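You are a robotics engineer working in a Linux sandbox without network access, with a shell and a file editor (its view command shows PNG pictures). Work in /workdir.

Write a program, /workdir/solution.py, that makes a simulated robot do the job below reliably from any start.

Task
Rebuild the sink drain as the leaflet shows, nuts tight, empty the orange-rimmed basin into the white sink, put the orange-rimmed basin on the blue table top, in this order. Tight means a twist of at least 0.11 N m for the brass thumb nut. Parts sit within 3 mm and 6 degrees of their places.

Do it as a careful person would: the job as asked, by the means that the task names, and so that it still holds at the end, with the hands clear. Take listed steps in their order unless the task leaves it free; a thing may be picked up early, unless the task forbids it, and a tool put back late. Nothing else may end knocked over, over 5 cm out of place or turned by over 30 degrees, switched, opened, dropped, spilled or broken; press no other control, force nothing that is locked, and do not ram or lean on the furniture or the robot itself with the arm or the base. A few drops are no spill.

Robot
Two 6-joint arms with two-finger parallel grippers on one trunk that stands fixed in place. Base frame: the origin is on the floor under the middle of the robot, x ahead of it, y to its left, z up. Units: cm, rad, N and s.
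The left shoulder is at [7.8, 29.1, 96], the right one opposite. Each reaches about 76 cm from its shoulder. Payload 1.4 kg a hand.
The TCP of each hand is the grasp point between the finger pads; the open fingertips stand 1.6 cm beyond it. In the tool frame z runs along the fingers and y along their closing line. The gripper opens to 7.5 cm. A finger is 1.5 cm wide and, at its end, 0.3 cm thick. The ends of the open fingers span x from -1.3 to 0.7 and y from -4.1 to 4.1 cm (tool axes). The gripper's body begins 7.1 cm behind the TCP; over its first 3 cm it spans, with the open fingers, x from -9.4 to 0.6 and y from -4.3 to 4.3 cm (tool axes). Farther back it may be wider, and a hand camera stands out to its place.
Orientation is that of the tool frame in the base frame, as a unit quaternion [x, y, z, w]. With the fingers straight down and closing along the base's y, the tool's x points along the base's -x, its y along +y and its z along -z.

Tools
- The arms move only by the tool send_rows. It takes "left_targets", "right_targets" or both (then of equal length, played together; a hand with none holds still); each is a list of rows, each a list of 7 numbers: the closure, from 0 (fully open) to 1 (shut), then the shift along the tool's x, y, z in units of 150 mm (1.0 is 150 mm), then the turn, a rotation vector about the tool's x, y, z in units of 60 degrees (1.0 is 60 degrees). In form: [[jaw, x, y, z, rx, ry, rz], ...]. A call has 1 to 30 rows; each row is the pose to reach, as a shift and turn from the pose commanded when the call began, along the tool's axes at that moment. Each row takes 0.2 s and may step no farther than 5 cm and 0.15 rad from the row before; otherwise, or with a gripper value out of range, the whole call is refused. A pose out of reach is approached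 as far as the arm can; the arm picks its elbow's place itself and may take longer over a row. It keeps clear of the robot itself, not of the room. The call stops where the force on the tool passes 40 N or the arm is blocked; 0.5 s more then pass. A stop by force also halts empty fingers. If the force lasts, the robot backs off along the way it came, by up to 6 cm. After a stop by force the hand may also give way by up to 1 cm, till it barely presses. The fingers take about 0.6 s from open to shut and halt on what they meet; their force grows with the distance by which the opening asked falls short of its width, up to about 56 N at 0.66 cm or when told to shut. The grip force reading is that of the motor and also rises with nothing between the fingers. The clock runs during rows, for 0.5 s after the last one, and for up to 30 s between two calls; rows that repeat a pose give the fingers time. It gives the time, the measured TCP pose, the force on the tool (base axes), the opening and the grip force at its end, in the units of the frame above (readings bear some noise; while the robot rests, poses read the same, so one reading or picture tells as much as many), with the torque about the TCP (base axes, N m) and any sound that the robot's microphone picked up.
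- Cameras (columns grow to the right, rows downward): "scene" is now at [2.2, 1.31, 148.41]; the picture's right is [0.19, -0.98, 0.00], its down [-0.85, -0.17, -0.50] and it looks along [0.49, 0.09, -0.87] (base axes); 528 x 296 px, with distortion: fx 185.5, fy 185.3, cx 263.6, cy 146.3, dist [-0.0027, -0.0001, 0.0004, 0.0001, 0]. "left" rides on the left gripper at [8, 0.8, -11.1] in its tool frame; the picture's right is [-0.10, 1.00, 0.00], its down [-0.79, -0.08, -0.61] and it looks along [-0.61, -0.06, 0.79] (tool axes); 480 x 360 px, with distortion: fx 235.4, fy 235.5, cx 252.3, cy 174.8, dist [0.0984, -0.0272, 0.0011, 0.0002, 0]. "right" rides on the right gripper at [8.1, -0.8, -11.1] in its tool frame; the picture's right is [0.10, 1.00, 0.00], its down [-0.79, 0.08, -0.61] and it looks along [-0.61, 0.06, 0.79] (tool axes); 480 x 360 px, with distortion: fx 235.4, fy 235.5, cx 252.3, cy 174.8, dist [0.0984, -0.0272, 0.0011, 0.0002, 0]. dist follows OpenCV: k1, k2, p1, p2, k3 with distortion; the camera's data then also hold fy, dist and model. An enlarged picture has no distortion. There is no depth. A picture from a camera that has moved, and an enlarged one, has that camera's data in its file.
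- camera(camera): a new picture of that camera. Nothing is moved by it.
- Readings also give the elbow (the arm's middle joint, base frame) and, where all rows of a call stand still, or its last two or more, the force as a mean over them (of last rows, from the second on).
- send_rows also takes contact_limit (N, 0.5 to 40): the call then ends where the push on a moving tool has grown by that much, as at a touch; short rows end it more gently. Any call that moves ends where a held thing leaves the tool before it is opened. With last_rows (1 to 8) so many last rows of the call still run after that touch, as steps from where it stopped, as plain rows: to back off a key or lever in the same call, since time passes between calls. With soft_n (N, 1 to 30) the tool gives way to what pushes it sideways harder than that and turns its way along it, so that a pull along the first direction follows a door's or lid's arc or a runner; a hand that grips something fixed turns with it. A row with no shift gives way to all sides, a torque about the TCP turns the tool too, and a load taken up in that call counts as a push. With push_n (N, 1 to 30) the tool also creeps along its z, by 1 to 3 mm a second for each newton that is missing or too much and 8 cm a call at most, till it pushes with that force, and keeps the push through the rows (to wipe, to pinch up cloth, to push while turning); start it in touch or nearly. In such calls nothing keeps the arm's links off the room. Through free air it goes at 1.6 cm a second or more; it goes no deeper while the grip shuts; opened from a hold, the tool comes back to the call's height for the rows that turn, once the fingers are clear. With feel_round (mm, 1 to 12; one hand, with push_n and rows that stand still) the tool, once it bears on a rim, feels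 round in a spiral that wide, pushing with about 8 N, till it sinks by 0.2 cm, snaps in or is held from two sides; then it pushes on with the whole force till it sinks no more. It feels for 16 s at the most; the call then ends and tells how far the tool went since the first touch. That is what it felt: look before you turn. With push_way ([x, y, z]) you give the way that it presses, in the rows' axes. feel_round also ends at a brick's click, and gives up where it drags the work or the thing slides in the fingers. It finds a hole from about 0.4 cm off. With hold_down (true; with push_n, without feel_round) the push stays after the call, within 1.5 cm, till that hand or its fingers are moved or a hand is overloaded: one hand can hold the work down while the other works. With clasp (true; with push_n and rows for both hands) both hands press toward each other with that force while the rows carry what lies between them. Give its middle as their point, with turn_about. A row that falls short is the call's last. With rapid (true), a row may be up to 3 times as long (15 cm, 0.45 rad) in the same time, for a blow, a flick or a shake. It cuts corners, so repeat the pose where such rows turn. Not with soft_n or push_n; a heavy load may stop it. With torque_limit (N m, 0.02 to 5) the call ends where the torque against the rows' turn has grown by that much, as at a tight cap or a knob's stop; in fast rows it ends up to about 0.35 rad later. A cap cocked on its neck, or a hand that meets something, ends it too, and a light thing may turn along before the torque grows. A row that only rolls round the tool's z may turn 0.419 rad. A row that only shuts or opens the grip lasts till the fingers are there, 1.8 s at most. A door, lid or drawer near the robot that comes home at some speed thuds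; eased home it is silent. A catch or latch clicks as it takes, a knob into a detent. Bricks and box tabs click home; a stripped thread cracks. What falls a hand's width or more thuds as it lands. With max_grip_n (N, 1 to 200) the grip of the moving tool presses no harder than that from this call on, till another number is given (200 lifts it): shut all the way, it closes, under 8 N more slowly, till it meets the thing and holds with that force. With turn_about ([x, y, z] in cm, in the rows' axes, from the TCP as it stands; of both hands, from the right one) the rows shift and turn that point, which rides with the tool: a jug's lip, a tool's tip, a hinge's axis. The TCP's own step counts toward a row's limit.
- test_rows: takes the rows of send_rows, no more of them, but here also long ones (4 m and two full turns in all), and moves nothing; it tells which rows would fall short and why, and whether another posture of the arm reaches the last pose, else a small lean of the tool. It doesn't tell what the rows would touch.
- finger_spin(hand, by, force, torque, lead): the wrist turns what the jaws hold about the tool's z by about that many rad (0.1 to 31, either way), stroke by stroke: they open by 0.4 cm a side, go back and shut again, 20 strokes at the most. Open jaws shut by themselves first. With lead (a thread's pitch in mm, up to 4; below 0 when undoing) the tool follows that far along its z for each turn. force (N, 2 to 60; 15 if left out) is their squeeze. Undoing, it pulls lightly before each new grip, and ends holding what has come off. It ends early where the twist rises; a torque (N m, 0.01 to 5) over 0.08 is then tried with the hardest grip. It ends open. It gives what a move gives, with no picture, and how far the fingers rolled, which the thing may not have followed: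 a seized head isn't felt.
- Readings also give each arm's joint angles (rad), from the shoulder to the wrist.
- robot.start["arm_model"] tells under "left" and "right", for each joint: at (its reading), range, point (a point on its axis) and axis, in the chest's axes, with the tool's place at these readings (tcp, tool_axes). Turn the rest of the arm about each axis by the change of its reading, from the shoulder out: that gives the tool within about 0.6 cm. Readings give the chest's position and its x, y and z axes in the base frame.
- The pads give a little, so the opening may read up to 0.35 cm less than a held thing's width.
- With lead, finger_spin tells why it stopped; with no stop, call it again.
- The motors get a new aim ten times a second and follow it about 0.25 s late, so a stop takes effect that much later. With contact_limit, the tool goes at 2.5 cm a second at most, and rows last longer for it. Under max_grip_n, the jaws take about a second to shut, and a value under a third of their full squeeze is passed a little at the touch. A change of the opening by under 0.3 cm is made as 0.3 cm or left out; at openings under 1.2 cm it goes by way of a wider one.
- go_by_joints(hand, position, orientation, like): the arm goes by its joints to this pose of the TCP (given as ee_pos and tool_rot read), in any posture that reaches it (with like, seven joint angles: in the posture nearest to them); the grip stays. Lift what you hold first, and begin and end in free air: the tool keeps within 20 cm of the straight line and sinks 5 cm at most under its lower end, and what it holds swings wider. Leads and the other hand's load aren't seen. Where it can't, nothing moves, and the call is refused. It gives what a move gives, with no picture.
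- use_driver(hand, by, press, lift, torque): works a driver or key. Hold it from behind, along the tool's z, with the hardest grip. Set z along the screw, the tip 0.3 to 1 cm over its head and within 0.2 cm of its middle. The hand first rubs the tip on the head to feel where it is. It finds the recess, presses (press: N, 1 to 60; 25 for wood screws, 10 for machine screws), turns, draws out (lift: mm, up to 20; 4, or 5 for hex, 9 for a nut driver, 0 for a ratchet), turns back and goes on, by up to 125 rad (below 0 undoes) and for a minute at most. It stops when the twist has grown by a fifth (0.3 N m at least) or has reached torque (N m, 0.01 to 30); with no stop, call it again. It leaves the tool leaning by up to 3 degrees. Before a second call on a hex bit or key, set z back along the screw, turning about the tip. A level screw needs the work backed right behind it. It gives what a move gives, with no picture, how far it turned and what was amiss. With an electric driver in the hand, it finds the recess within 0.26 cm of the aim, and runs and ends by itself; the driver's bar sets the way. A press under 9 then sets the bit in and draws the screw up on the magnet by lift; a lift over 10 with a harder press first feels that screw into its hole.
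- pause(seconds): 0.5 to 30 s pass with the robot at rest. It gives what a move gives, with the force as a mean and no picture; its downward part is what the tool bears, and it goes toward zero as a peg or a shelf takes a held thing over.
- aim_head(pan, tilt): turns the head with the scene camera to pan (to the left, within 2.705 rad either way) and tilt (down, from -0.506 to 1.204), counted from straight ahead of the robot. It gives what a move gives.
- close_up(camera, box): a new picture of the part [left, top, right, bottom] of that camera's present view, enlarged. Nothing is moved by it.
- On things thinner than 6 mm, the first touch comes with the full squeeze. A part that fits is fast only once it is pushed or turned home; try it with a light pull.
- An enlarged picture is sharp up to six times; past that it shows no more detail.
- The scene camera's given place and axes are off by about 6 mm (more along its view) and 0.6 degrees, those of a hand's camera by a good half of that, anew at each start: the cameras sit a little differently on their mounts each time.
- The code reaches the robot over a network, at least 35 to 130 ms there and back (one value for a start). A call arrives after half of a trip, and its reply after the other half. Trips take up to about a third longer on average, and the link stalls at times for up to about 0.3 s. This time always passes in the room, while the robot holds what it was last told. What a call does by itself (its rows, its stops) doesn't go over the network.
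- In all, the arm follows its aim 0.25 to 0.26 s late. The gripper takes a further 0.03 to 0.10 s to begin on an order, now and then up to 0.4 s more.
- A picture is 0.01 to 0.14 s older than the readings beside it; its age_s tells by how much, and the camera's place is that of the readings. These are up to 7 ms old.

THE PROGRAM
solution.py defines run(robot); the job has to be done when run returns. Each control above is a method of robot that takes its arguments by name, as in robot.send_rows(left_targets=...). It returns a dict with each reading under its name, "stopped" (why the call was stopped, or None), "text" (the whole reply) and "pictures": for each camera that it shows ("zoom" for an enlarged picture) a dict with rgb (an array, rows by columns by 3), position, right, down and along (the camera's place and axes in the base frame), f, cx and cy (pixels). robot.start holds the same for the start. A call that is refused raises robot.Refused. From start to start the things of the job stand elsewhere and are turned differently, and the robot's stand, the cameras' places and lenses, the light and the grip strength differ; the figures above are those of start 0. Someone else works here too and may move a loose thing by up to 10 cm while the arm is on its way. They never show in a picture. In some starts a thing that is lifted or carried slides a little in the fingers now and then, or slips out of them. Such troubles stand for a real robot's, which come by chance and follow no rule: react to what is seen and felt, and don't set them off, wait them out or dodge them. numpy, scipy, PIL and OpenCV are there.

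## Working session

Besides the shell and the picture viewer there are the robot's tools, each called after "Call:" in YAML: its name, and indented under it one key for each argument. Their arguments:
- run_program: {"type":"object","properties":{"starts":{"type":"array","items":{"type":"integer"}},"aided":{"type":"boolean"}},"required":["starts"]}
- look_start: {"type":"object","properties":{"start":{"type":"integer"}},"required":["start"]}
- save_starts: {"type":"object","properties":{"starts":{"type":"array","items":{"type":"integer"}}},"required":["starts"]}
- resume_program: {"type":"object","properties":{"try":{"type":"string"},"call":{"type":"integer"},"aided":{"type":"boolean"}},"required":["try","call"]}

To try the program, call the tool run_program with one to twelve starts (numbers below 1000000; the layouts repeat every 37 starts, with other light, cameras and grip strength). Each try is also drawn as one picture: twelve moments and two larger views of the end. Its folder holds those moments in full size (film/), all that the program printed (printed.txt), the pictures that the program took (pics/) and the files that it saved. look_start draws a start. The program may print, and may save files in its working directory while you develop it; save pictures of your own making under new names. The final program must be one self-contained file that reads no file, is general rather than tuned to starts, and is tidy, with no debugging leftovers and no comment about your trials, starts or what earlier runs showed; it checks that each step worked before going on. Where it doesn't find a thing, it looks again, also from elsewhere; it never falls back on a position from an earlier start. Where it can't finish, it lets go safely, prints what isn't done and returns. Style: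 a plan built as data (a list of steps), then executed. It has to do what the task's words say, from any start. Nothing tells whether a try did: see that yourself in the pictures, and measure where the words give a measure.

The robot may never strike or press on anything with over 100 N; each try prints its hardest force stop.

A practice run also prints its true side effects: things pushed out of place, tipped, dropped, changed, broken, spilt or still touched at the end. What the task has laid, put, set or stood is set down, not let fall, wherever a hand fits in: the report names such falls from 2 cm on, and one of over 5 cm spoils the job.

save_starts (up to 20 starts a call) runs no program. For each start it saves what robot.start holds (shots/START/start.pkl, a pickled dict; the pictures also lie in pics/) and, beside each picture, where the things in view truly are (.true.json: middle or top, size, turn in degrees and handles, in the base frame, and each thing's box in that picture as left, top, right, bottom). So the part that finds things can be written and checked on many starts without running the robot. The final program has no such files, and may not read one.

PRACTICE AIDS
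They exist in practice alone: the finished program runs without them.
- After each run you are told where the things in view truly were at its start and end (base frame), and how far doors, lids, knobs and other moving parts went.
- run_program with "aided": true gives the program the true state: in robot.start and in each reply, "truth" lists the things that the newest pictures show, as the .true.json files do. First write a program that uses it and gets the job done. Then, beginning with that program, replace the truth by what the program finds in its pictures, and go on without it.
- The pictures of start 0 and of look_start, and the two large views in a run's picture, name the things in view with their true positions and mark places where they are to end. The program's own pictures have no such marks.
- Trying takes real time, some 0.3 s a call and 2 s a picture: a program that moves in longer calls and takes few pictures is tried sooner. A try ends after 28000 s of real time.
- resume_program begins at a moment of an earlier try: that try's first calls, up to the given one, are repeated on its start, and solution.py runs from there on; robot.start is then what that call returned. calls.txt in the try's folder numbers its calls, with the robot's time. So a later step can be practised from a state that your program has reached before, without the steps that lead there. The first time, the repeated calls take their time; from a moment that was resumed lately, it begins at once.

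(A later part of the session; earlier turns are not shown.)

```bash
cd /workdir/dev; cat src/c_hand.py src/d_site.py
```

```text
# ------------------------------------------------------------------ an arm with its hand and camera

class Hand:
    """Moves one arm in true coordinates, and learns how these differ from its readings."""

    # joint zeros, shift of the whole arm, give under weight, camera's shift and turn
    SPREAD = np.r_[0.03, 0.03, 0.03, 0.06, 0.06, 0.08, [2.0] * 3, 0.002, 0.003, 0.01, 0.01, [0.4] * 3, [0.006] * 3]

    def __init__(self, link, name):
        self.link, self.name, self.side = link, name, SIDE[name]
        self.errors = np.zeros(len(self.SPREAD))
        self.mount = self.reading().inverse() @ View(link.first["pictures"][name]).read
        self.white = None
        self.sightings = []
        self.tip_in_camera = None
        self.closure = float(np.clip(1 - self.gap / FULL_GAP, 0, 1))
        self.load = self.held = None            # what it holds, and that thing's pose in the tool frame
        self.failed = []                        # poses at which the work on the present part went wrong
        self.command = self.aim = self.reading()
        self.goal = self.pose()
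        self.lag = np.zeros(3)                  # added to the commanded place, to make up for friction

    # ---- readings and the model

    def reading(self):
        last = self.link.last
        return Pose(last[self.name + "_ee_pos"], Rotation.from_quat(last[self.name + "_tool_rot"]).as_matrix())

    @property
    def gap(self):
        return float(self.link.last[self.name + "_finger_gap"])

    def joints(self):
        return np.delete(np.array(self.link.last[self.name + "_joint angles"], float), 2)

    def joints_at(self, reading):
        """Joint angles for a pose near the present one, also where the elbow is nearly straight."""
        q = self.joints()
        for _ in range(4):
            points, axes, pose = chain(self.side, q)
            jacobian = np.vstack([np.cross(axes, pose.p - points).T, 20 * axes.T])
            miss = np.r_[reading.p - pose.p, 20 * turn_of(reading.R @ pose.R.T)]
            q = q + np.linalg.solve(jacobian.T @ jacobian + 0.01 * np.eye(6), jacobian.T @ miss)
        return q

    def joint_errors(self, moments, errors):
        return errors[:6] + np.r_[0, errors[9:13] * moments[1:5], 0]

    def true_pose(self, q, errors=None, moments=None):
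        errors = self.errors if errors is None else errors
        moments = weight_moments(self.side, q) if moments is None else moments
        return forward(self.side, q + self.joint_errors(moments, errors)).shifted(errors[6:9])

    def true_mount(self, errors=None):
        errors = self.errors if errors is None else errors
        return Pose(self.mount.p + errors[13:16], turn(errors[16:19]) @ self.mount.R)

    def pose(self):
        return self.true_pose(self.joints_at(self.reading()))

    def joints_for(self, pose):
        q = inverse(self.side, pose.shifted(-self.errors[6:9]))
        return None if q is None else q - self.joint_errors(weight_moments(self.side, q), self.errors)

    def room(self, pose):
        """Above 0 where the arm can take the pose; about 0.3 is ample."""
        q = self.joints_for(pose)
        room = joint_room(q)
        if room < -0.1 or pose.p[0] > 38:
            return room
        return min(room, (body_clearance(forward(self.side, q)) - 0.5) / 10)

    def bearing(self, point):
        """The heading from the arm's root to a point."""
        x, y, _ = point - arm_root(self.side)
        return float(np.arctan2(y, x))

    # ---- pictures and calibration

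    def look(self, around=None):
        """A picture of the hand's camera; enlarged round some points, if given."""
        if around is None:
            view = View(self.link.picture(self.name), self.white)
        else:
            whole = View(self.link.first["pictures"][self.name])
            whole.camera = self.pose() @ self.true_mount()
            view = View(self.link.picture(self.name, whole.box_round(around, 4.0)), self.white)
        view.joints = self.joints_at(view.read @ self.mount.inverse())
        view.solids = hand_solids(round(self.gap, 1))
        view.tool = self.true_pose(view.joints)
        view.camera = view.tool @ self.true_mount()
        return view

    def find_tips(self):
        """Measure where the fingers' ends are for the camera, from two openings.  True if these agree."""
        seen = []
        for gap in (2.0, FULL_GAP):
            self.set_gap(gap, rows=3)
            view = self.look(self.pose()([[0.7, y, z] for y in (-4.8, 4.8) for z in (3.5, -1.0)]))
            for which in (-1, 1):
                end = finger_corner(view, which, self.gap)
                if end is None:
                    return False
                seen.append((which, self.gap, (end - view.middle) / view.focal))

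        def misses(x):
            ends = np.array([x[:3] + self.mount.R.T @ [0.7, which * (gap / 2 + x[3]), 0.0]
                             for which, gap, _ in seen])
            slant = np.array([[0, which * gap / 2 * x[4]] for which, gap, _ in seen])
            return np.r_[(ends[:, :2] + slant - ends[:, 2:] * [ray for *_, ray in seen]).ravel(), (x[3] - 0.3) * 0.1]

        found = least_squares(misses, np.r_[self.mount.inverse()(TIP), 0.3, 0.0])
        if np.abs(found.fun).max() > 0.04 or norm(self.mount(found.x[:3]) - TIP) > 1.6:
            return False
        self.tip_in_camera = found.x[:3]
        return True

    def note(self, view, drain, studs):
        """Keep a sighting of the drain, with the direction of its studs if they were seen."""
        unmodelled = np.diag([0.12, 0.12, 0.12, 0.006, 0.006]) ** 2
        covariance = np.linalg.inv(drain.weight / 4 + np.diag([1e-3, 1e-3, 1e-3, 1.0, 1.0])) + unmodelled
        whiten = np.diag([0.0] * 5 + [0.0 if studs is None else 100.0])
        whiten[:5, :5] = np.linalg.inv(np.linalg.cholesky(covariance))
        seen = view.camera.inverse() @ drain.pose.with_yaw(0.0 if studs is None else studs - np.pi / 2)
        self.sightings.append((view.joints, weight_moments(self.side, view.joints), seen, whiten))

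    def calibrate(self, drain):
        """Fit the arm's errors to all sightings so far."""
        home = inverse(self.side, Pose([35.0, 15.0 * self.side, 85.0], FINGERS_DOWN))
        home_moments, home_place = weight_moments(self.side, home), forward(self.side, home).p

        def misses(x):
            errors = x * self.SPREAD
            mount = self.true_mount(errors)
            out = [x, (self.true_pose(home, errors, home_moments).p - home_place) / [1.6, 1.6, 0.6]]
            if self.tip_in_camera is not None:
                out.append((mount(self.tip_in_camera) - TIP) / 0.01)
            for q, moments, seen, whiten in self.sightings:
                thing = self.true_pose(q, errors, moments) @ mount @ seen
                out.append(whiten @ np.r_[thing.p - drain, -thing.axis[1], thing.axis[0], thing.yaw])
            return np.concatenate(out)

        self.errors = least_squares(misses, self.errors / self.SPREAD, loss="soft_l1", f_scale=2.0,
                                    max_nfev=15).x * self.SPREAD
        self.goal = self.pose()

    # ---- moving

    def send(self, readings, **options):
        """Send poses, given as they should read, to the arm.  True if none was cut short."""
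        commands = [self.command]
        for self.aim in readings:
            commands += commands[-1].steps_to(self.aim.shifted(self.lag), 4.8, 0.145)
        for first in range(1, len(commands), 30):
            steps = [self.command.inverse() @ command for command in commands[first:first + 30]]
            rows = [[self.closure] + np.r_[step.p / 15, turn_of(step.R) * 3 / np.pi].tolist() for step in steps]
            reply = self.link.call("send_rows", **{self.name + "_targets": rows}, **options)
            if reply["stopped"] or "out of reach" in reply["text"]:
                self.command = self.aim = self.reading()
                self.goal, self.lag = self.pose(), np.zeros(3)
                return False
            self.command = commands[first + len(steps) - 1]
        return True

    def reading_for(self, pose):
        q = self.joints_for(pose)
        if q is None:
            raise Trouble("a pose is out of the %s arm's reach" % self.name)
        return forward(self.side, q)

    def follow(self, poses, speed, rest=0, **options):
        """Go through true poses on straight lines, at speed cm/s."""
        readings = [self.aim]
        for pose in poses:
            readings += readings[-1].steps_to(self.reading_for(pose), 0.2 * speed, min(0.13, 0.015 * speed))
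        self.goal = poses[-1]
        return self.send(readings[1:] + readings[-1:] * rest, **options)

    def move(self, pose, speed=12.0, rest=0, **options):
        return self.follow([pose], speed, rest, **options)

    def way_to(self, pose):
        """The poses that the hand passes when all joints turn evenly to a pose."""
        start, end = self.joints_at(self.aim), self.joints_for(pose)
        if joint_room(end) < -0.05:
            raise Trouble("a pose is out of the %s arm's reach" % self.name)
        count = int(max(np.abs(end - start).max() / 0.08, norm(pose.p - self.goal.p) / 2.5)) + 1
        return [self.true_pose(start + (end - start) * k / count) for k in range(1, count)] + [pose]

    def creep(self, pose, point=TIP, gain=(0.5, 0.5, 0.5)):
        """A short step to a pose; what a point of the hand then falls short goes into the next command."""
        if not self.move(pose, 2.5):
            raise Trouble("the %s hand was stopped" % self.name)
        miss = pose(point) - self.pose()(point)
        self.lag += np.clip(miss, -0.6, 0.6) * gain
        return miss

    def ask_gap(self, gap):
        """Give the fingers a new opening with the next move."""
        self.closure = float(np.clip(1 - gap / FULL_GAP, 0, 1))

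    def set_gap(self, gap, rows=2, **options):
        self.ask_gap(gap)
        return self.send([self.aim] * rows, **options)

    def holds(self):
        """Whether something keeps the fingers from the opening that was asked for."""
        return self.load is not None and abs(self.gap - FULL_GAP * (1 - self.closure)) > 0.17


class Link:
    """The robot, with its latest readings."""

    def __init__(self, robot):
        self.robot, self.first, self.last = robot, robot.start, robot.start

    def call(self, control, **arguments):
        try:
            reply = getattr(self.robot, control)(**arguments)
        except self.robot.Refused as refusal:
            raise Trouble("%s was refused: %s" % (control, refusal)) from None
        if "left_ee_pos" in reply:
            self.last = reply
        return reply

    def picture(self, camera, box=None):
        if box is None:
            return self.call("camera", camera=camera)["pictures"][camera]
        return self.call("close_up", camera=camera, box=box)["pictures"]["zoom"]



# ------------------------------------------------------------------ the robot at the sink

class Site:
    """The robot, and what it has learnt about where things are."""

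    def __init__(self, robot):
        self.link = Link(robot)
        self.hands = {name: Hand(self.link, name) for name in SIDE}
        self.drain = self.white = self.leaflet = self.basin = self.overview = None
        self.loose = []                 # (kind, foot) of the parts that stand about
        self.fitted = []                # kinds of the parts that are in the drain
        self.basin_way = []             # the poses that the basin has passed since it was gripped
        self.water = USUAL_WATER        # the weight of what it holds, in N

    def other(self, hand):
        return self.hands["right" if hand.name == "left" else "left"]

    # ---- keeping clear

    def in_sink(self, points):
        """How far points lie inside the sink's walls."""
        return (SINK_INNER - np.abs(np.asarray(points)[..., :2] - self.drain[:2])).min(-1)

    def before_leaflet(self, points):
        foot = np.full(len(points), self.drain[0] + SINK_OUTER[0] + 1.0)
        if self.leaflet is not None:
            line = np.polyval(self.leaflet, points[:, 1])
            foot = np.where(points[:, 1] > self.drain[1] + SINK_OUTER[1], line, np.maximum(line, foot))
        foot = np.where(points[:, 1] > self.drain[1], foot + 0.3 * (points[:, 2] - TABLE_Z), self.drain[0] + TABLE_BACK)
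        return foot - points[:, 0]

    def off_furniture(self, points):
        """How far points keep from the sink's walls and rim, and from the leaflet."""
        inside = self.in_sink(points)
        walls = np.max([inside, SINK_INNER[0] - SINK_OUTER[0] - inside, points[:, 2] - RIM_Z], 0)
        return float(np.minimum(walls, self.before_leaflet(points)).min())

    def off_tap(self, points):
        off = points - self.drain - TAP
        off = np.c_[np.minimum(off[:, 0], 0), off[:, 1], off[:, 2] - np.clip(off[:, 2], 0, 6)]
        return float(np.linalg.norm(off, axis=1).min())

    def off_ground(self, points):
        return float((points[:, 2] - np.where(self.in_sink(points) > 0, FLOOR_Z, TABLE_Z)).min())

    def off_parts(self, points, but=None):
        """How far points keep from the loose parts, but for the one at a given place."""
        return min((float(np.maximum(level_distance(points, foot) - PARTS[kind].radius,
                                     points[:, 2] - foot[2] - PARTS[kind].height).min())
                    for kind, foot in self.loose if but is None or level_distance(foot, but) > 1.0), default=9.0)

    def off_basin(self, points):
        if self.basin is None:
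            return 9.0
        return float(np.maximum(level_distance(points, self.basin) - BASIN_RADIUS,
                                points[:, 2] - TABLE_Z - BASIN_HEIGHT).min())

    def clearance(self, pose, gap, but=None):
        """How far the hand keeps from all that is known, the ground under its fingers aside."""
        body = pose(BODY_POINTS)
        points = np.vstack([pose(finger_points(gap)), body])
        return min(self.off_furniture(points), self.off_ground(body), self.off_parts(points, but),
                   self.off_basin(points) - 0.8)

    def wrist_clearance(self, hand, pose):
        """How far the wrist and the gripper's body keep from the tall things, at a pose within reach."""
        points, body = wrist_points(hand.side, hand.joints_for(pose)) + hand.errors[6:9], pose(BODY_POINTS)
        return min(self.off_tap(points) - 8.0, self.off_tap(body) - 6.0, self.before_leaflet(points).min() - 3.5,
                   self.off_basin(points) - 4.5, self.off_basin(body) - 1.3)

    def bore_clearance(self, pose, gap):
        """How far the fingers keep from the drain's steps, and from its studs."""
        points = pose(finger_points(gap)) - self.drain
        steps = min(np.maximum(radius - level_distance(points, 0.0), points[:, 2] - z).min() for radius, z in BORE)
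        studs = pose.inverse()(self.drain + STUDS + STUD_TOP * UP)
        return float(steps), min(float((studs @ s[:, :3].T + s[:, 3]).max(1).min()) for s in hand_solids(gap)) - 0.25

    def roof(self, points, margin):
        """The heights that points must keep on their way."""
        heights = np.where(self.in_sink(points) > 2.0, FLOOR_Z + 1.0, RIM_Z) + margin
        for kind, foot in self.loose:
            near = level_distance(points, foot) < PARTS[kind].radius + 2.5
            heights[near] = np.maximum(heights[near], foot[2] + PARTS[kind].height + 3.0)
        at_basin = points[:, 1] < self.drain[1] - SINK_INNER[1] - 1
        if self.basin is not None:
            at_basin |= level_distance(points, self.basin) < BASIN_RADIUS + 2.0
        heights[at_basin] = TABLE_Z + BASIN_HEIGHT + 3.0
        at_chest = (np.abs(points[:, :2]) < CHEST[:2] + 2.0).all(1)
        heights[at_chest] = np.maximum(heights[at_chest], CHEST[2] + 2.0)
        return heights

    # ---- getting about

    def raised(self, hand, pose, height):
        """The pose with the fingers' ends at a height at least, drawn in as the arm's reach or the tap demands."""
        pose = pose.shifted(UP * max(0.0, height - pose(TIP)[2]))
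        inward = -rot_z(hand.bearing(pose.p))[:, 0]
        ways = [(d, 0.0) for d in np.arange(0, 16, 0.25)] + [(d, a) for a in (0.1, 0.2, 0.3, 0.45) for d in (0, 3, 6)]
        choices = (pose.turned(turn(np.cross(UP, inward) * lean), pose(TIP)).shifted(d * inward) for d, lean in ways)
        return next((choice for choice in choices
                     if joint_room(hand.joints_for(choice)) > 0 and self.wrist_clearance(hand, choice) > 0), pose)

    def upright_way(self, hand, pose, heights):
        count = int(abs(heights[1] - heights[0]) / 2) + 2
        return [self.raised(hand, pose, z) for z in np.linspace(*heights, count)[1:]]

    def rise(self, hand, height):
        if height > hand.goal(TIP)[2] + 0.05:
            hand.follow(self.upright_way(hand, hand.goal, (hand.goal(TIP)[2], height)), 8.0)

    def way_over(self, hand, pose):
        """Poses that lead to a pose over all that stands in between, no higher than they need."""
        shape, margin = HAND_POINTS, 5.0
        if hand.load is not None:
            part = PARTS[hand.load]
            shape, margin = np.vstack([shape, hand.held(drum(0.0, part.radius, part.height))]), 3.0
        poses = [hand.goal] + hand.way_to(pose)
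        if len(poses) < 6 and level_distance(pose(TIP), hand.goal(TIP)) < 3:
            return poses[1:]
        needs = [p(TIP)[2] + (self.roof(p(shape), margin) - p(shape)[:, 2]).max() for p in poses]
        heights = [max(needs[max(0, k - 1):k + 2] + [p(TIP)[2]]) for k, p in enumerate(poses)]
        return (self.upright_way(hand, poses[0], (poses[0](TIP)[2], heights[0]))
                + [self.raised(hand, p, z) for p, z in zip(poses[1:], heights[1:])]
                + self.upright_way(hand, pose, (heights[-1], pose(TIP)[2])))

    def travel(self, hand, pose, speed=14.0, alone=True):
        if alone:
            self.park(self.other(hand))
        hand.lag = np.zeros(3)
        for _ in range(3):
            arrived = hand.follow(self.way_over(hand, pose), speed)
            if hand.load is not None and not hand.holds():
                raise Trouble("the %s slipped out of the fingers" % hand.load)
            if arrived:
                return
            speed = 9.0
        raise Trouble("the %s arm did not get where it should" % hand.name)

    def park(self, hand):
        """Swing an arm aside, out of the head's view and the other arm's way."""
        heading = 1.15 * hand.side
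        pose = Pose(arm_root(hand.side) + 24 * rot_z(heading)[:, 0] + 2 * UP, hand_axes(heading, 0.0))
        if norm(hand.goal.p - pose.p) < 3:
            return
        if self.drain is None:
            hand.follow(hand.way_to(pose), 20.0)
        else:
            self.travel(hand, pose, 20.0, alone=False)

    def view_pose(self, hand, point, heading, elevation, distance, above=0.25):
        """The hand's pose from which its camera sees a point, an angle above the picture's middle."""
        sight = rot_z(heading) @ [np.cos(elevation), 0, -np.sin(elevation)]
        R = hand_axes(heading, np.pi / 2 - elevation + above - np.arccos(hand.mount.axis[2]))
        return Pose(point - distance * sight - R @ hand.mount.p, R)

    def go_to_see(self, hand, point, turned, elevation, distance):
        """Point the hand's camera at a point, as nearly in the given way as the arm can.  True if it can."""
        bearing = hand.bearing(point)
        choices = (self.view_pose(hand, point, bearing + turned * share, elevation - lower, distance + farther)
                   for share in (1, 0.75, 0.5, 0.25, 0) for lower in (0, 0.1, 0.2, -0.2, -0.4) for farther in (0, 3, 6))
        return self.go_to_first(hand, choices)

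    def go_to_first(self, hand, poses):
        """Bring the hand to rest at the first of the poses that it can freely take.  True if there is one."""
        pose = next((p for p in poses if hand.room(p) > 0.08 and self.clearance(p, FULL_GAP) > 2.0
                     and self.wrist_clearance(hand, p) > 0.5), None)
        if pose is not None:
            self.travel(hand, pose)
            hand.move(pose, rest=2)
        return pose is not None

    def go_above(self, point):
        """Bring a hand's camera as steeply over a point as the arms allow.  Gives that hand."""
        for slants in ((0.0, 0.1), (0.2,), (0.3, 0.4)):
            for hand in sorted(self.hands.values(), key=lambda hand: norm(hand.goal.p - point)):
                views = [self.view_pose(hand, point, hand.bearing(point) + turned, 1.4, 23.0, 0.42)
                         for turned in (0, 0.5, -0.5, 1, -1, 1.4, -1.4, 1.7, -1.7)]
                choices = (view.turned(turn(-slant * rot_z(hand.bearing(point))[:, 1]), point)
                           for slant in slants for view in views)
                if self.go_to_first(hand, choices):
                    return hand
        raise Trouble("no hand can look straight down on the part")

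    # ---- looking about

    def enlarged(self, points):
        """A picture of the head's camera, enlarged round some points."""
        if self.overview is None:
            self.overview = View(self.link.picture("scene"))
        return View(self.link.picture("scene", self.overview.box_round(points)), self.white)

    def head_view(self, xs, ys, zs):
        """An enlarged picture of a box, with both arms out of the way."""
        for hand in self.hands.values():
            self.park(hand)
        return self.enlarged([[x, y, z] for x in xs for y in ys for z in zs])

    def parts_in(self, view):
        """The loose parts that a picture shows on the table and on the sink's floor, as (kind, foot)."""
        found, middle = [], self.drain[:2]
        table = grid(middle - (TABLE_FRONT + 1, SINK_OUTER[1] + 6), middle + (30, TABLE_SIDE), TABLE_Z, 0.25)
        floor = grid(middle - SINK_INNER - 4, middle + SINK_INNER + 4, FLOOR_Z, 0.25)
        through = floor + (view.camera.p - floor) * (RIM_Z - FLOOR_Z) / (view.camera.p[2] - FLOOR_Z)
        on_table = (self.in_sink(table) < 0.3) & (self.before_leaflet(table.reshape(-1, 3)) > 0).reshape(len(table), -1)
        on_floor = (self.in_sink(floor) > 0) & (self.in_sink(through) > 0) & (level_distance(floor, self.drain) > 7.0)
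        zones = [(table, on_table), (floor, on_floor)]
        for kind in ("grate", "sieve", "funnel", "cup", "ring", "ball", "nut"):
            scores = [patch_scores(view, kind, places) * allowed for places, allowed in zones]
            for _ in range((2 if kind == "nut" else 1) - self.fitted.count(kind)):
                for other, foot in found:
                    for (places, _), score in zip(zones, scores):
                        score[level_distance(places, foot) < PARTS[other].radius + 0.9] = 0
                foot, score = max((best_patch(places, score) for (places, _), score in zip(zones, scores)),
                                  key=lambda patch: patch[1])
                if score > 0.5:
                    found.append((kind, foot))
        return found

    def basin_in(self, view):
        """The foot of the basin that a picture shows on the table, or None."""
        places = grid(self.drain[:2] - (45, 85), self.drain[:2] + (50, 10), TABLE_Z, 0.5)
        foot, score = best_patch(places, patch_scores(view, "basin", places))
        if score < 0.3:
            return None
        found = fit(view, "basin", fit(view, "basin", Pose(foot), 0.8, 0.02).pose, 0.4, 0.02)
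        stands = found.good() and found.pose.tilt < 0.1 and abs(found.pose.p[2] - TABLE_Z) < 3.5
        return found.pose.p if stands else None

    def sight_basin(self):
        """See where the basin stands now.  True if it is seen."""
        for reach in (0, 15):
            xs, ys = self.drain[:2, None] + [[-25 - reach, 28 + reach], [-68, -15 + reach]]
            foot = self.basin_in(self.head_view(xs, ys, [TABLE_Z, TABLE_Z + BASIN_HEIGHT]))
            if foot is not None:
                self.basin = np.r_[foot[:2], TABLE_Z]
                return True
        return False

    def survey(self):
        """See where the basin and the loose parts are now."""
        self.sight_basin()
        view = self.head_view(self.drain[0] + np.array([-25, 27]), self.drain[1] + np.array([-18, 65]), [TABLE_Z])
        if self.leaflet is None:
            self.leaflet = find_leaflet(view, self.drain)
        self.loose = self.parts_in(view)

    def misses(self, kind):
        """Whether a part of this kind is neither fitted nor known to stand about."""
        return [other for other, _ in self.loose].count(kind) + self.fitted.count(kind) < (2 if kind == "nut" else 1)

    def search(self, kind):
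        """Look for a part with the left hand's camera, where the head's may not see it."""
        hand = self.hands["left"]
        for x, y, z in ((-16, 26, TABLE_Z), (-14, 48, TABLE_Z), (8, 44, TABLE_Z), (8, 24, TABLE_Z), (-8, 0, FLOOR_Z)):
            if self.go_to_see(hand, np.r_[self.drain[:2] + (x, y), z], 0.6 * np.sign(x), 1.15, 30.0):
                seen = [(other, foot) for other, foot in self.parts_in(hand.look()) if other == kind]
                if seen:
                    self.loose += seen
                    return


def find_drain(site):
    for pan, tilt in ((0.15, 1.0), (-0.2, 0.9), (0.5, 0.9)):
        site.link.call("aim_head", pan=pan, tilt=tilt)
        site.overview = None
        view = site.head_view((22, 68), (-28, 24), [FLOOR_Z])
        found = find_flange(view, (45.0, -2.0), 22.0)
        if found is not None:
            view.balance(found[1])
            flange = fit(view, "drain", Pose(found[0]), (0.6, 0.6, 0.02), 0.01)
            if flange.good():
                site.drain, site.white = np.r_[flange.pose.p[:2], FLOOR_Z], found[1]
                return site.survey()
    raise Trouble("the drain was not found")


def calibrate(site, name):
    """Look at the drain from several sides, and at the own fingers, to learn an arm's errors."""
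    hand = site.hands[name]
    for way in ((0.0, 0.85, 28), (0.9, 0.95, 24), (-0.9, 0.95, 24), (0.0, 0.7, 19), (0.4, 0.7, 22), (-0.4, 0.8, 30)):
        if not site.go_to_see(hand, site.drain, *way):
            continue
        rough = not hand.sightings
        view = hand.look(site.drain + circle(13.0 if rough else 7.5))
        spot = find_flange(view, site.drain, 7.0 if rough else 4.0)
        if spot is None:
            continue
        if hand.white is None:
            hand.white = spot[1]
            view.balance(hand.white)
        flange = fit(view, "drain", fit(view, "drain", Pose(spot[0]), 0.9, 0.05).pose, 0.9, 0.05)
        if not flange.good(0.7, 0.5):
            continue
        if hand.tip_in_camera is None:
            hand.find_tips()
        hand.note(view, flange, find_studs(view, flange.pose))
        hand.calibrate(site.drain)
        if len(hand.sightings) >= 4 and hand.tip_in_camera is not None:
            return
    if len(hand.sightings) < 2 or hand.tip_in_camera is None:
        raise Trouble("the %s arm could not be calibrated" % name)
```

```bash
cd /workdir/dev; sed -n 1,420p src/e_parts.py
```

```text
# ------------------------------------------------------------------ choosing grips

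LEANS = np.r_[-0.35, -0.25, -0.15, np.arange(-0.05, 0.71, 0.05)]
TURNS = np.arange(-1.6, 1.61, 0.2)      # of the hand's heading, from the line of the arm
NEVER = 1000.0


def shown(hand, kind, pose, foot):
    """How far a part lies beyond what the chest hides from the hand's camera at a pose."""
    return past_chest(pose(hand.mount.p), foot) - PARTS[kind].radius


def strain(site, hand, kind, pose, foot):
    """How awkward it is to have the hand at this pose on a part; NEVER if it cannot be there."""
    room = hand.room(pose)
    if room > 0.02:
        room = min(room, hand.room(pose.shifted(UP * (PARTS[kind].height + 2.5))))
    if room <= 0.02:
        return NEVER
    gap = max(PARTS[kind].free_gap, PARTS[kind].grip_gap)
    clear = min(site.clearance(pose, gap, but=foot), site.wrist_clearance(hand, pose))
    if clear < -0.1:
        return NEVER
    eye = pose(hand.mount.p) + UP
    sight = foot + np.linspace(0.15, 0.8, 8)[:, None] * (eye - foot)
    turned = wrap(heading_of(pose) - hand.bearing(foot))
    again = sum(ramp(abs(wrap(heading_of(pose) - heading_of(past))), 0.8, 0.0)
                for past in hand.failed if level_distance(past.p, foot) < 6.0)
    hidden = 0.6 * ramp(site.off_parts(sight, but=foot), 1.5, -0.5) + ramp(shown(hand, kind, pose, foot), 2.5, 1.5)
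    tight = 1.5 * ramp(room, 0.25, 0.02) ** 2 + 2.0 * ramp(clear, 2.0, -0.1) ** 2
    return float(tight + hidden + again + 0.15 * turned ** 2)


def at_studs(site, pose, gap):
    """How awkward it is to have the fingers so near to the drain's studs."""
    return 3.0 * ramp(site.bore_clearance(pose, gap)[1], 0.6, -0.2)


def holding(held, foot, heading):
    """The hand's pose that has a held part upright at a place."""
    R = swing(FINGERS_DOWN @ held.axis, UP) @ FINGERS_DOWN
    R = rot_z(heading - heading_of(Pose(R=R))) @ R
    return Pose(foot - R @ held.p, R)


def headings_at(hand, kind, held, foot, keyed):
    """The headings that a part may be set down with; the grate's holes must meet the studs."""
    if not (keyed and kind == "grate"):
        return hand.bearing(foot) + TURNS
    turned = wrap(np.pi / 2 - (holding(held, foot, 0.0) @ held).yaw - hand.bearing(foot), np.pi)
    return hand.bearing(foot) + np.array([turned, turned - np.copysign(np.pi, turned)])


def way_in(site, hand, kind, held, target):
    """The best way to put a part in as it is held: its strain, the heading, and the height to let go at."""
    part, best = PARTS[kind], (NEVER, 0.0, 0.0)
    gap = part.grip_gap - 0.45 if part.hollow else 2.4 if kind == "ball" else part.free_gap
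    level, least = holding(held, target, hand.bearing(target)), 0.3 if part.back else -0.05
    drop = next((d for d in np.arange(0.1, part.drop + 0.01, 0.1)
                 if site.bore_clearance(level.shifted(UP * (part.seat + d)), gap)[0] > least), None)
    if drop is None:
        return best
    drop = max(drop, 3.0) if kind == "ball" else drop
    for heading in headings_at(hand, kind, held, target, True):
        pose = holding(held, target + UP * (part.seat + drop), heading)
        cost = strain(site, hand, kind, pose, target) + 0.3 * drop
        if cost < best[0] and hand.room(pose.shifted(UP * (3.5 - part.seat - drop))) > 0.02:
            best = min(best, (cost + at_studs(site, pose, gap), heading, part.seat + drop))
    return best


def ball_holds(held):
    """A ball is the same at any lean of the fingers."""
    centre = held(BALL_RADIUS * UP)
    return [Pose(centre, hand_axes(0.0, lean).T) @ Pose(-BALL_RADIUS * UP) for lean in LEANS[4:]]


def best_grip(site, hand, kind, place, target):
    """The best grip on a part, with which it can be put in if a target is given: its strain, heading and lean."""
    best = (NEVER, 0.0, 0.0)
    for lean in sorted(LEANS, key=lambda lean: abs(lean - 0.35)):
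        awkward, onward = 4.0 * (lean - 0.35) ** 2, None
        for heading in hand.bearing(place.p) + TURNS:
            pose = place.with_yaw(0.0) @ grip_pose(kind, heading, lean)
            cost = awkward + strain(site, hand, kind, pose, place.p)
            if cost < best[0] and level_distance(place.p, site.drain) < 7.0:
                cost += at_studs(site, pose, PARTS[kind].free_gap)
            if cost < best[0] and target is not None and kind != "ball":
                if onward is None or kind == "grate":
                    onward = way_in(site, hand, kind, pose.inverse() @ place, target)[0]
                cost += onward
            best = min(best, (cost, heading, lean))
    return best


def best_hand(site, kind, place, target=None):
    """The hand that grips a part best, and that grip; None if neither can."""
    grips = [(best_grip(site, hand, kind, place, target), hand) for hand in site.hands.values()]
    grip, hand = min(grips, key=lambda choice: choice[0][0])
    return (hand, grip) if grip[0] < NEVER else None


# ------------------------------------------------------------------ taking a part

def askew(site, kind, foot):
    """Whether a part lies down in the bore, where the fingers can get into it."""
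    return PARTS[kind].hollow and level_distance(foot, site.drain) < 1.5 and foot[2] < FLOOR_Z - 0.8


def spot_near(view, kind, foot, reach):
    """Where the picture has a part's colour, within reach of where its foot is thought to be."""
    places = grid(foot[:2] - 12, foot[:2] + 12, foot[2], 0.2)
    spot, score = best_patch(places, patch_scores(view, kind, places) * (level_distance(places, foot) < reach))
    return spot if score > 0.4 else foot


def sight_part(site, hand, kind, place, spread):
    """The pose of a part that stands near a place, from the hand's camera; None if it is not there."""
    part = PARTS[kind]
    if askew(site, kind, place.p):
        return Pose(sight_drain(site, hand, hand.look(drum(site.drain, 6.0, 1.5)), site.drain) + (part.seat + 0.3) * UP)
    view = hand.look(drum(place.p, part.radius + 0.5 + 3 * spread, part.height))
    guess = Pose(spot_near(view, kind, place.p, 3.5), place.R) if spread > 0.5 else place
    others = [drum_solid(Pose(foot), PARTS[other].radius, PARTS[other].height)
              for other, foot in site.loose if level_distance(foot, place.p) > part.radius + 1.5]
    fits = (fit(view, kind, guess, min(spread, most), tilt, lambda points: ~hidden_by(others, view.camera.p, points))
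            for most, tilt in ((0.5, 0.03), (1.0, 0.03), (0.5, 0.2)))
    found = next((one for one in fits if one.good(0.45 if kind in ("ring", "ball") or spread < 0.5 else 0.6)), None)
    if found is None or spread > 0.5 and true_tilt(view, kind, found.pose) > 0:
        return None
    if kind != "grate":
        return found.pose
    holes = find_holes(view, found.pose)
    return None if holes is None else found.pose.with_yaw(holes)


def sight_held(hand, view):
    """Bring up to date how the part sits in the hand.  True if the picture shows it."""
    still, slid = (fit(view, hand.load, view.tool @ hand.held, spread, 1e-3 if hand.load == "ball" else tilt)
                   for spread, tilt in ((0.08, 0.012), (0.5, 0.15)))
    found = slid if slid.support > still.support + 0.15 else still
    if found.good(0.4):
        holes = find_holes(view, found.pose) if hand.load == "grate" else None
        hand.held = view.tool.inverse() @ (found.pose if holes is None else found.pose.with_yaw(holes))
    return found.good(0.4)


def across(hand, point):
    """The direction in which the arm's first joint moves a point outward."""
    return hand.side * rot_z(hand.bearing(point))[:, 1]


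def come_over(site, kind, index, target):
    """Choose a hand and a grip, and bring that hand over a loose part.  Gives them and the part's pose."""
    part, place = PARTS[kind], Pose(site.loose[index][1])
    for _ in range(3):
        choice = best_hand(site, kind, place, target) or best_hand(site, kind, place)
        if choice is None and too_far(place.p):
            draw_nearer(site, kind, index)
            raise Trouble("the %s stood too far away" % kind)
        if choice is None:
            raise Trouble("no hand can grip the %s" % kind)
        hand, (_, heading, lean) = choice
        hand.ask_gap(part.free_gap)
        pose = place.with_yaw(0.0) @ grip_pose(kind, heading, lean)
        pose = site.raised(hand, pose.shifted(across(hand, place.p)), max(place.p[2] + part.height, FLOOR_Z) + 3.2)
        while shown(hand, kind, pose, place.p) < 2.5:
            pose = pose.shifted([0.4, 0.0, 0.2])
        site.travel(hand, pose)
        seen = sight_part(site, hand, kind, place, 1.0)
        if seen is None:
            if kind in HULLS:
                stand_up(site, kind, index)
            raise Trouble("the %s does not stand where it was seen" % kind)
        site.loose[index] = (kind, seen.p)
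        pose = seen.with_yaw(0.0) @ grip_pose(kind, heading, lean)
        cost = strain(site, hand, kind, pose, seen.p)
        if kind == "grate" and abs(wrap(seen.yaw - place.yaw, np.pi)) > 0.1 or cost >= NEVER:
            place = Pose(seen.p, rot_z(seen.yaw))
            continue
        return hand, heading, lean, seen
    raise Trouble("no grip on the %s was found" % kind)


def take(site, kind, index, target):
    """Grip a loose part and lift it.  Gives the hand that has it."""
    part = PARTS[kind]
    hand, heading, lean, place = come_over(site, kind, index, target)

    def grip():
        level = Pose(place.p) if place.tilt < 0.08 else place.with_yaw(0.0)
        return level @ grip_pose(kind, heading, lean)

    top = max(part.height, FLOOR_Z - place.p[2]) - part.ends
    for height, slant in ((2.2, 0.6), (1.4, 0.35), (0.8, 0.15), (0.3, 0.0)):
        hand.creep(grip().shifted(UP * (top + height) + slant * across(hand, place.p)))
        if height == 0.8 and shown(hand, kind, hand.goal, place.p) > 1.5:
            place = sight_part(site, hand, kind, place, 0.3)
            if place is None:
                raise Trouble("the %s is not where it was seen" % kind)
    for height in np.linspace(top + 0.3, -part.press, int((top + 2 * part.press) / 0.8) + 2)[1:]:
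        miss = hand.creep(grip().shifted(UP * height), gain=(0.5, 0.5, 0.3))
    if miss[2] < -0.4 - part.press and not askew(site, kind, place.p):
        raise Trouble("the fingers did not get down to the %s" % kind)
    hand.load, hand.held = kind, hand.pose().inverse() @ place
    hand.held.p[1] = -0.5 * part.height * hand.held.axis[1]
    hand.set_gap(part.grip_gap, max_grip_n=200)
    if not hand.holds():
        raise Trouble("the fingers missed the %s" % kind)
    del site.loose[index]
    lift = max(2.0, FLOOR_Z + 2.0 - place.p[2]) * UP
    hand.move(grip().shifted(lift), 4.0, rest=1)
    if not hand.holds():
        raise Trouble("the %s slipped out of the fingers" % kind)
    sight_held(hand, hand.look(drum(place.p + lift - 0.4 * UP, part.radius + 1.2, part.height)))
    return hand


def free_part(hand):
    """Loosen the fingers, higher up if something is in their way."""
    part, gaps = PARTS[hand.load], [PARTS[hand.load].free_gap]
    if hand.load == "ball":     # slowly, lest it be flicked away; in the cup the fingers shut again behind it
        gaps = [1.95, 2.35, 1.2 if hand.goal(TIP)[2] < FLOOR_Z - 1.0 else part.free_gap]
    for _ in range(3):
        for gap in gaps:
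            hand.set_gap(gap)
        if not hand.holds():
            return
        hand.set_gap(part.grip_gap)
        hand.creep(hand.goal.shifted(0.5 * UP))
    raise Trouble("the fingers do not come free of the %s" % hand.load)


def let_go(site, hand, height):
    """Free the part and draw the fingers up to a height."""
    if hand.load is not None:
        free_part(hand)
    hand.load = None
    site.rise(hand, height)


def set_aside(site, hand, target=None):
    """Stand the held part on the sink's floor, where it can be gripped anew for putting it in."""
    kind, part = hand.load, PARTS[hand.load]
    choices = []
    for angle in np.radians([180, 150, 210, 120, 240, 90, 270, 65]):
        foot = site.drain + (FLANGE_RADIUS + 1.6 + part.radius) * rot_z(angle)[:, 0]
        body = drum(foot, part.radius, part.height)
        if min(site.off_furniture(body), site.off_parts(body) - 1.5) > 1.0:
            cost, heading = min((strain(site, hand, kind, holding(hand.held, foot, h), foot), h)
                                for h in headings_at(hand, kind, hand.held, foot, False))
            if cost < NEVER:
                yaw = (holding(hand.held, foot, heading) @ hand.held).yaw
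                onward = best_hand(site, kind, Pose(foot, rot_z(yaw)), target) if target is not None else None
                choices.append((cost + (20.0 if onward is None else onward[1][0]), heading, foot))
    if not choices:
        raise Trouble("there is no place to set the %s down" % kind)
    _, heading, foot = min(choices, key=lambda choice: choice[0])
    site.travel(hand, holding(hand.held, foot + 2.2 * UP + 0.6 * across(hand, foot), heading))
    sight_held(hand, hand.look(drum(foot + 2.2 * UP, part.radius + 1.8, part.height)))
    for height, slant, gain in ((1.4, 0.3, 0.5), (0.7, 0.1, 0.5), (0.25, 0.0, 0.3), (-0.15, 0.0, 0.0)):
        hand.creep(holding(hand.held, foot + height * UP + slant * across(hand, foot), heading), hand.held.p, gain)
    let_go(site, hand, FLOOR_Z + part.height + 3.0)
    site.loose.append((kind, foot))


# ------------------------------------------------------------------ drawing a far part nearer

WITHIN_REACH = 58.0     # from an arm's root
SHUT_HAND = np.vstack([finger_points(0.0)[finger_points(0.0)[:, 2] < -1.0], BODY_POINTS * [1, 0.68, 1]])


def too_far(foot):
    return min(level_distance(foot, arm_root(side)) for side in SIDE.values()) > WITHIN_REACH


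def free_way(site, hand, kind, foot):
    """How far, up to 12 cm, a part can slide toward an arm before it nears the sink's rim or another part."""
    def clear(length):
        spot = foot - length * rot_z(hand.bearing(foot))[:, 0]
        return min(SINK_INNER[0] - SINK_OUTER[0] - site.in_sink(spot), site.off_parts(spot[None])) - PARTS[kind].radius

    return next((length for length in np.arange(0, 12, 0.5) if clear(length + 0.5) < 1.0), 12.0)


def way_aside(site, hand, kind, foot, side):
    """How far a part must go to the left (side 1) or the right (-1) for its way toward an arm to be free."""
    way = side * rot_z(hand.bearing(foot))[:, 1]
    return next((d for d in np.arange(0, 9, 0.5) if free_way(site, hand, kind, foot + d * way) == 12), 9.0)


def laid_out(site, hand, tip, side, shift):
    """The hand on its side, its shut fingers' ends at a place and free for a shift; None if it cannot be so."""
    def margin(pose):
        points = np.vstack([pose(SHUT_HAND) + share * shift for share in (0, 0.5, 1)])
        clear = min(site.off_furniture(points), site.off_ground(points), site.off_parts(points))
        return min(hand.room(pose), hand.room(pose.shifted(shift)), (clear - 0.3) / 10, 0.15)

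    best = max((Pose(tip, hand_axes(hand.bearing(tip), lean) @ rot_z(1.4 * side)) @ Pose(-TIP)
                for lean in np.arange(0.7, 1.21, 0.025)), key=margin)
    return best if margin(best) > 0.04 else None


def next_stroke(site, hand, kind, foot, side):
    """How the fingers can move a part on: their first pose, their shift, and how far they are pressed down.

    Against its side they push it past what is in its way; hooked over its top they draw it toward the arm.
    """
    part, (out, left, _) = PARTS[kind], rot_z(hand.bearing(foot)).T
    aside, length = way_aside(site, hand, kind, foot, side), min(free_way(site, hand, kind, foot), 4.0)
    flank = foot + 0.55 * UP + 0.6 * out - (part.radius + 1.6) * side * left
    top = foot + (part.height + 0.3) * UP + (0.7 + (0.6 if kind == "grate" else part.radius)) * out
    strokes = [(flank, (aside + 2.2) * side * left, 0.0)] if aside > 0 else []
    strokes += [(top - short * out, -length * out, 1.2) for short in np.arange(0, 2, 0.15) if length > 0]
    for tip, shift, press in strokes:
        pose = laid_out(site, hand, tip, side, shift)
        if pose is not None and kind != "ball":
            return pose, shift, press
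    raise Trouble("no hand reaches the %s" % kind)


def sight_aslant(hand, kind, foot):
    """Where a part is for a low camera: by its edges if it stands upright, else by the middle of its colour."""
    view = hand.look(drum(foot, 5.0, 0.0))
    places = grid(foot[:2] - 7, foot[:2] + 7, foot[2] + PARTS[kind].height / 2, 0.1).reshape(-1, 3)
    weights = looks_like(kind, view.colours_at(places)) * view.sees(places)
    if weights.sum() < 100:
        raise Trouble("the %s is not where it was seen" % kind)
    spot = np.r_[weights @ places[:, :2] / weights.sum(), foot[2]]
    found = fit(view, kind, Pose(spot), 0.5, 0.03)
    return found.pose.p if found.good(0.8) else spot


def draw_nearer(site, kind, index):
    """Move a part that no hand can grip over the table, stroke by stroke, with the ends of the shut fingers."""
    hand, foot = site.hands["left"], site.loose.pop(index)[1]
    inward = -rot_z(hand.bearing(foot))[:, 0]
    side = min((1, -1), key=lambda side: way_aside(site, hand, kind, foot, side))
    pose = next_stroke(site, hand, kind, foot + 1.5 * inward, side)[0]
    hand.ask_gap(0.0)
    site.travel(hand, pose.shifted(9.0 * inward + 4.5 * UP))
    try:
        for _ in range(16):
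            hand.move(pose.shifted(2.0 * inward + 4.5 * UP), 5.0, rest=2)
            foot = sight_aslant(hand, kind, foot)
            if not too_far(foot):
                break
            pose, shift, press = next_stroke(site, hand, kind, foot, side)
            hand.move(pose.shifted(2.8 * UP), 5.0)
            for height in (2.0, 1.4, 0.9, 0.5):
                hand.creep(pose.shifted(height * UP))
            hand.follow([pose.shifted(way - press * UP) for way in (0.0, shift)], 2.0, rest=2)
            hand.move(pose.shifted(shift + 3.0 * UP), 4.0)
            foot = foot + shift / 2
    finally:
        site.loose.insert(index, (kind, foot))
        hand.follow([hand.goal.shifted(2.0 * UP), pose.shifted(9.0 * inward + 4.5 * UP)], 5.0)


# ------------------------------------------------------------------ standing a fallen part up

LEAN_RANGE = (-0.55, 0.72)        # of fingers whose ends are at the table
WAISTS = {"cup": 2.0, "funnel": 3.05, "nut": 0.7}       # how far from its foot a fallen part is gripped


def resting(kind, R, spot):
    """The pose of a part so turned that rests on the ground, its middle over a spot."""
    return Pose(spot - R @ HULLS[kind].mean(0) * [1, 1, 0] - (HULLS[kind] @ R[2]).min() * UP, R)


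def over_ground(pose, spot):
    return pose.shifted(UP * max(0.0, spot[2] + 0.1 - pose(finger_points(4.0))[:, 2].min()))


def sight_fallen(site, kind, spot, pointing):
    """The pose of a part that has fallen over near a spot, or None.

    Where its ends look alike, the one nearer to the given direction is taken for its top.
    """
    view = site.go_above(spot).look(drum(spot, PARTS[kind].radius + 4.0, PARTS[kind].height))
    spot = spot_near(view, kind, spot, 5.0)
    upright = fit(view, kind, Pose(spot), 0.5, 0.03)
    tilt = true_tilt(view, kind, upright.pose) if upright.good() else LYING[kind]
    if tilt != LYING[kind]:
        return resting(kind, rot_y(tilt), upright.pose.p) if tilt > 0 else None
    yaws = [pointing + yaw for yaw in np.arange(-3, 3, 0.4) if kind == "funnel" or abs(yaw) < 1.5]
    ways = [rot_z(yaw) @ rot_y(LYING[kind]) for yaw in yaws] + [rot_y(np.pi)]
    found = max((fit(view, kind, resting(kind, R, spot), 0.5, (0.15, 0.02)) for R in ways), key=lambda one: one.support)
    return found.pose if found.good(0.5) else None


def turning_grips(hand, kind, place, spot):
    """Grips across a fallen part: the hand's pose, its lean, and the lean that brings the part nearest to upright."""
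    pointing = np.arctan2(place.axis[1], place.axis[0])
    ways = [(pointing, place.tilt), (pointing + np.pi, -place.tilt)]
    if place.tilt > 2.5:
        ways = [(heading, tilt) for heading in hand.bearing(spot) + TURNS for tilt in (np.pi, -np.pi)]
    pads = TIP - min(0.9, 0.4 * PARTS[kind].radius) * np.array([0.4, 0.0, 1.0])
    return [(over_ground(Pose(place(WAISTS[kind] * UP), hand_axes(heading, lean)) @ Pose(-pads), spot),
             lean, np.clip(lean + tilt, *LEAN_RANGE))
            for heading, tilt in ways for lean in np.linspace(*LEAN_RANGE, 14)]


def turning_place(site, hand, name, lean):
    """A free spot on the table and a heading at which the hand can lean as asked, and far the other way too."""
    def cost(spot, heading):
        strains = [strain(site, hand, name, over_ground(Pose(spot, hand_axes(heading, one)) @ Pose(-TIP), spot), spot)
                   for one in (lean, *LEAN_RANGE)]
        return strains[0] + np.minimum(strains, 5.0).sum()

    low = (max(30.0, site.drain[0] - TABLE_FRONT + 10.0), site.drain[1] + SINK_OUTER[1] + 7.0)
    spots = [spot for spot in grid(low, (48.0, site.drain[1] + TABLE_SIDE - 12.0), TABLE_Z, 3.0).reshape(-1, 3)
             if min(site.off_parts(spot[None]), site.off_furniture(spot[None])) > PARTS[name].radius + 3.0]
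    return min(((cost(spot, heading), heading, spot) for spot in spots for heading in hand.bearing(spot) + TURNS[2::3]),
               key=lambda choice: choice[0], default=(NEVER, None, None))


def turn_over(site, kind, place, spot):
```

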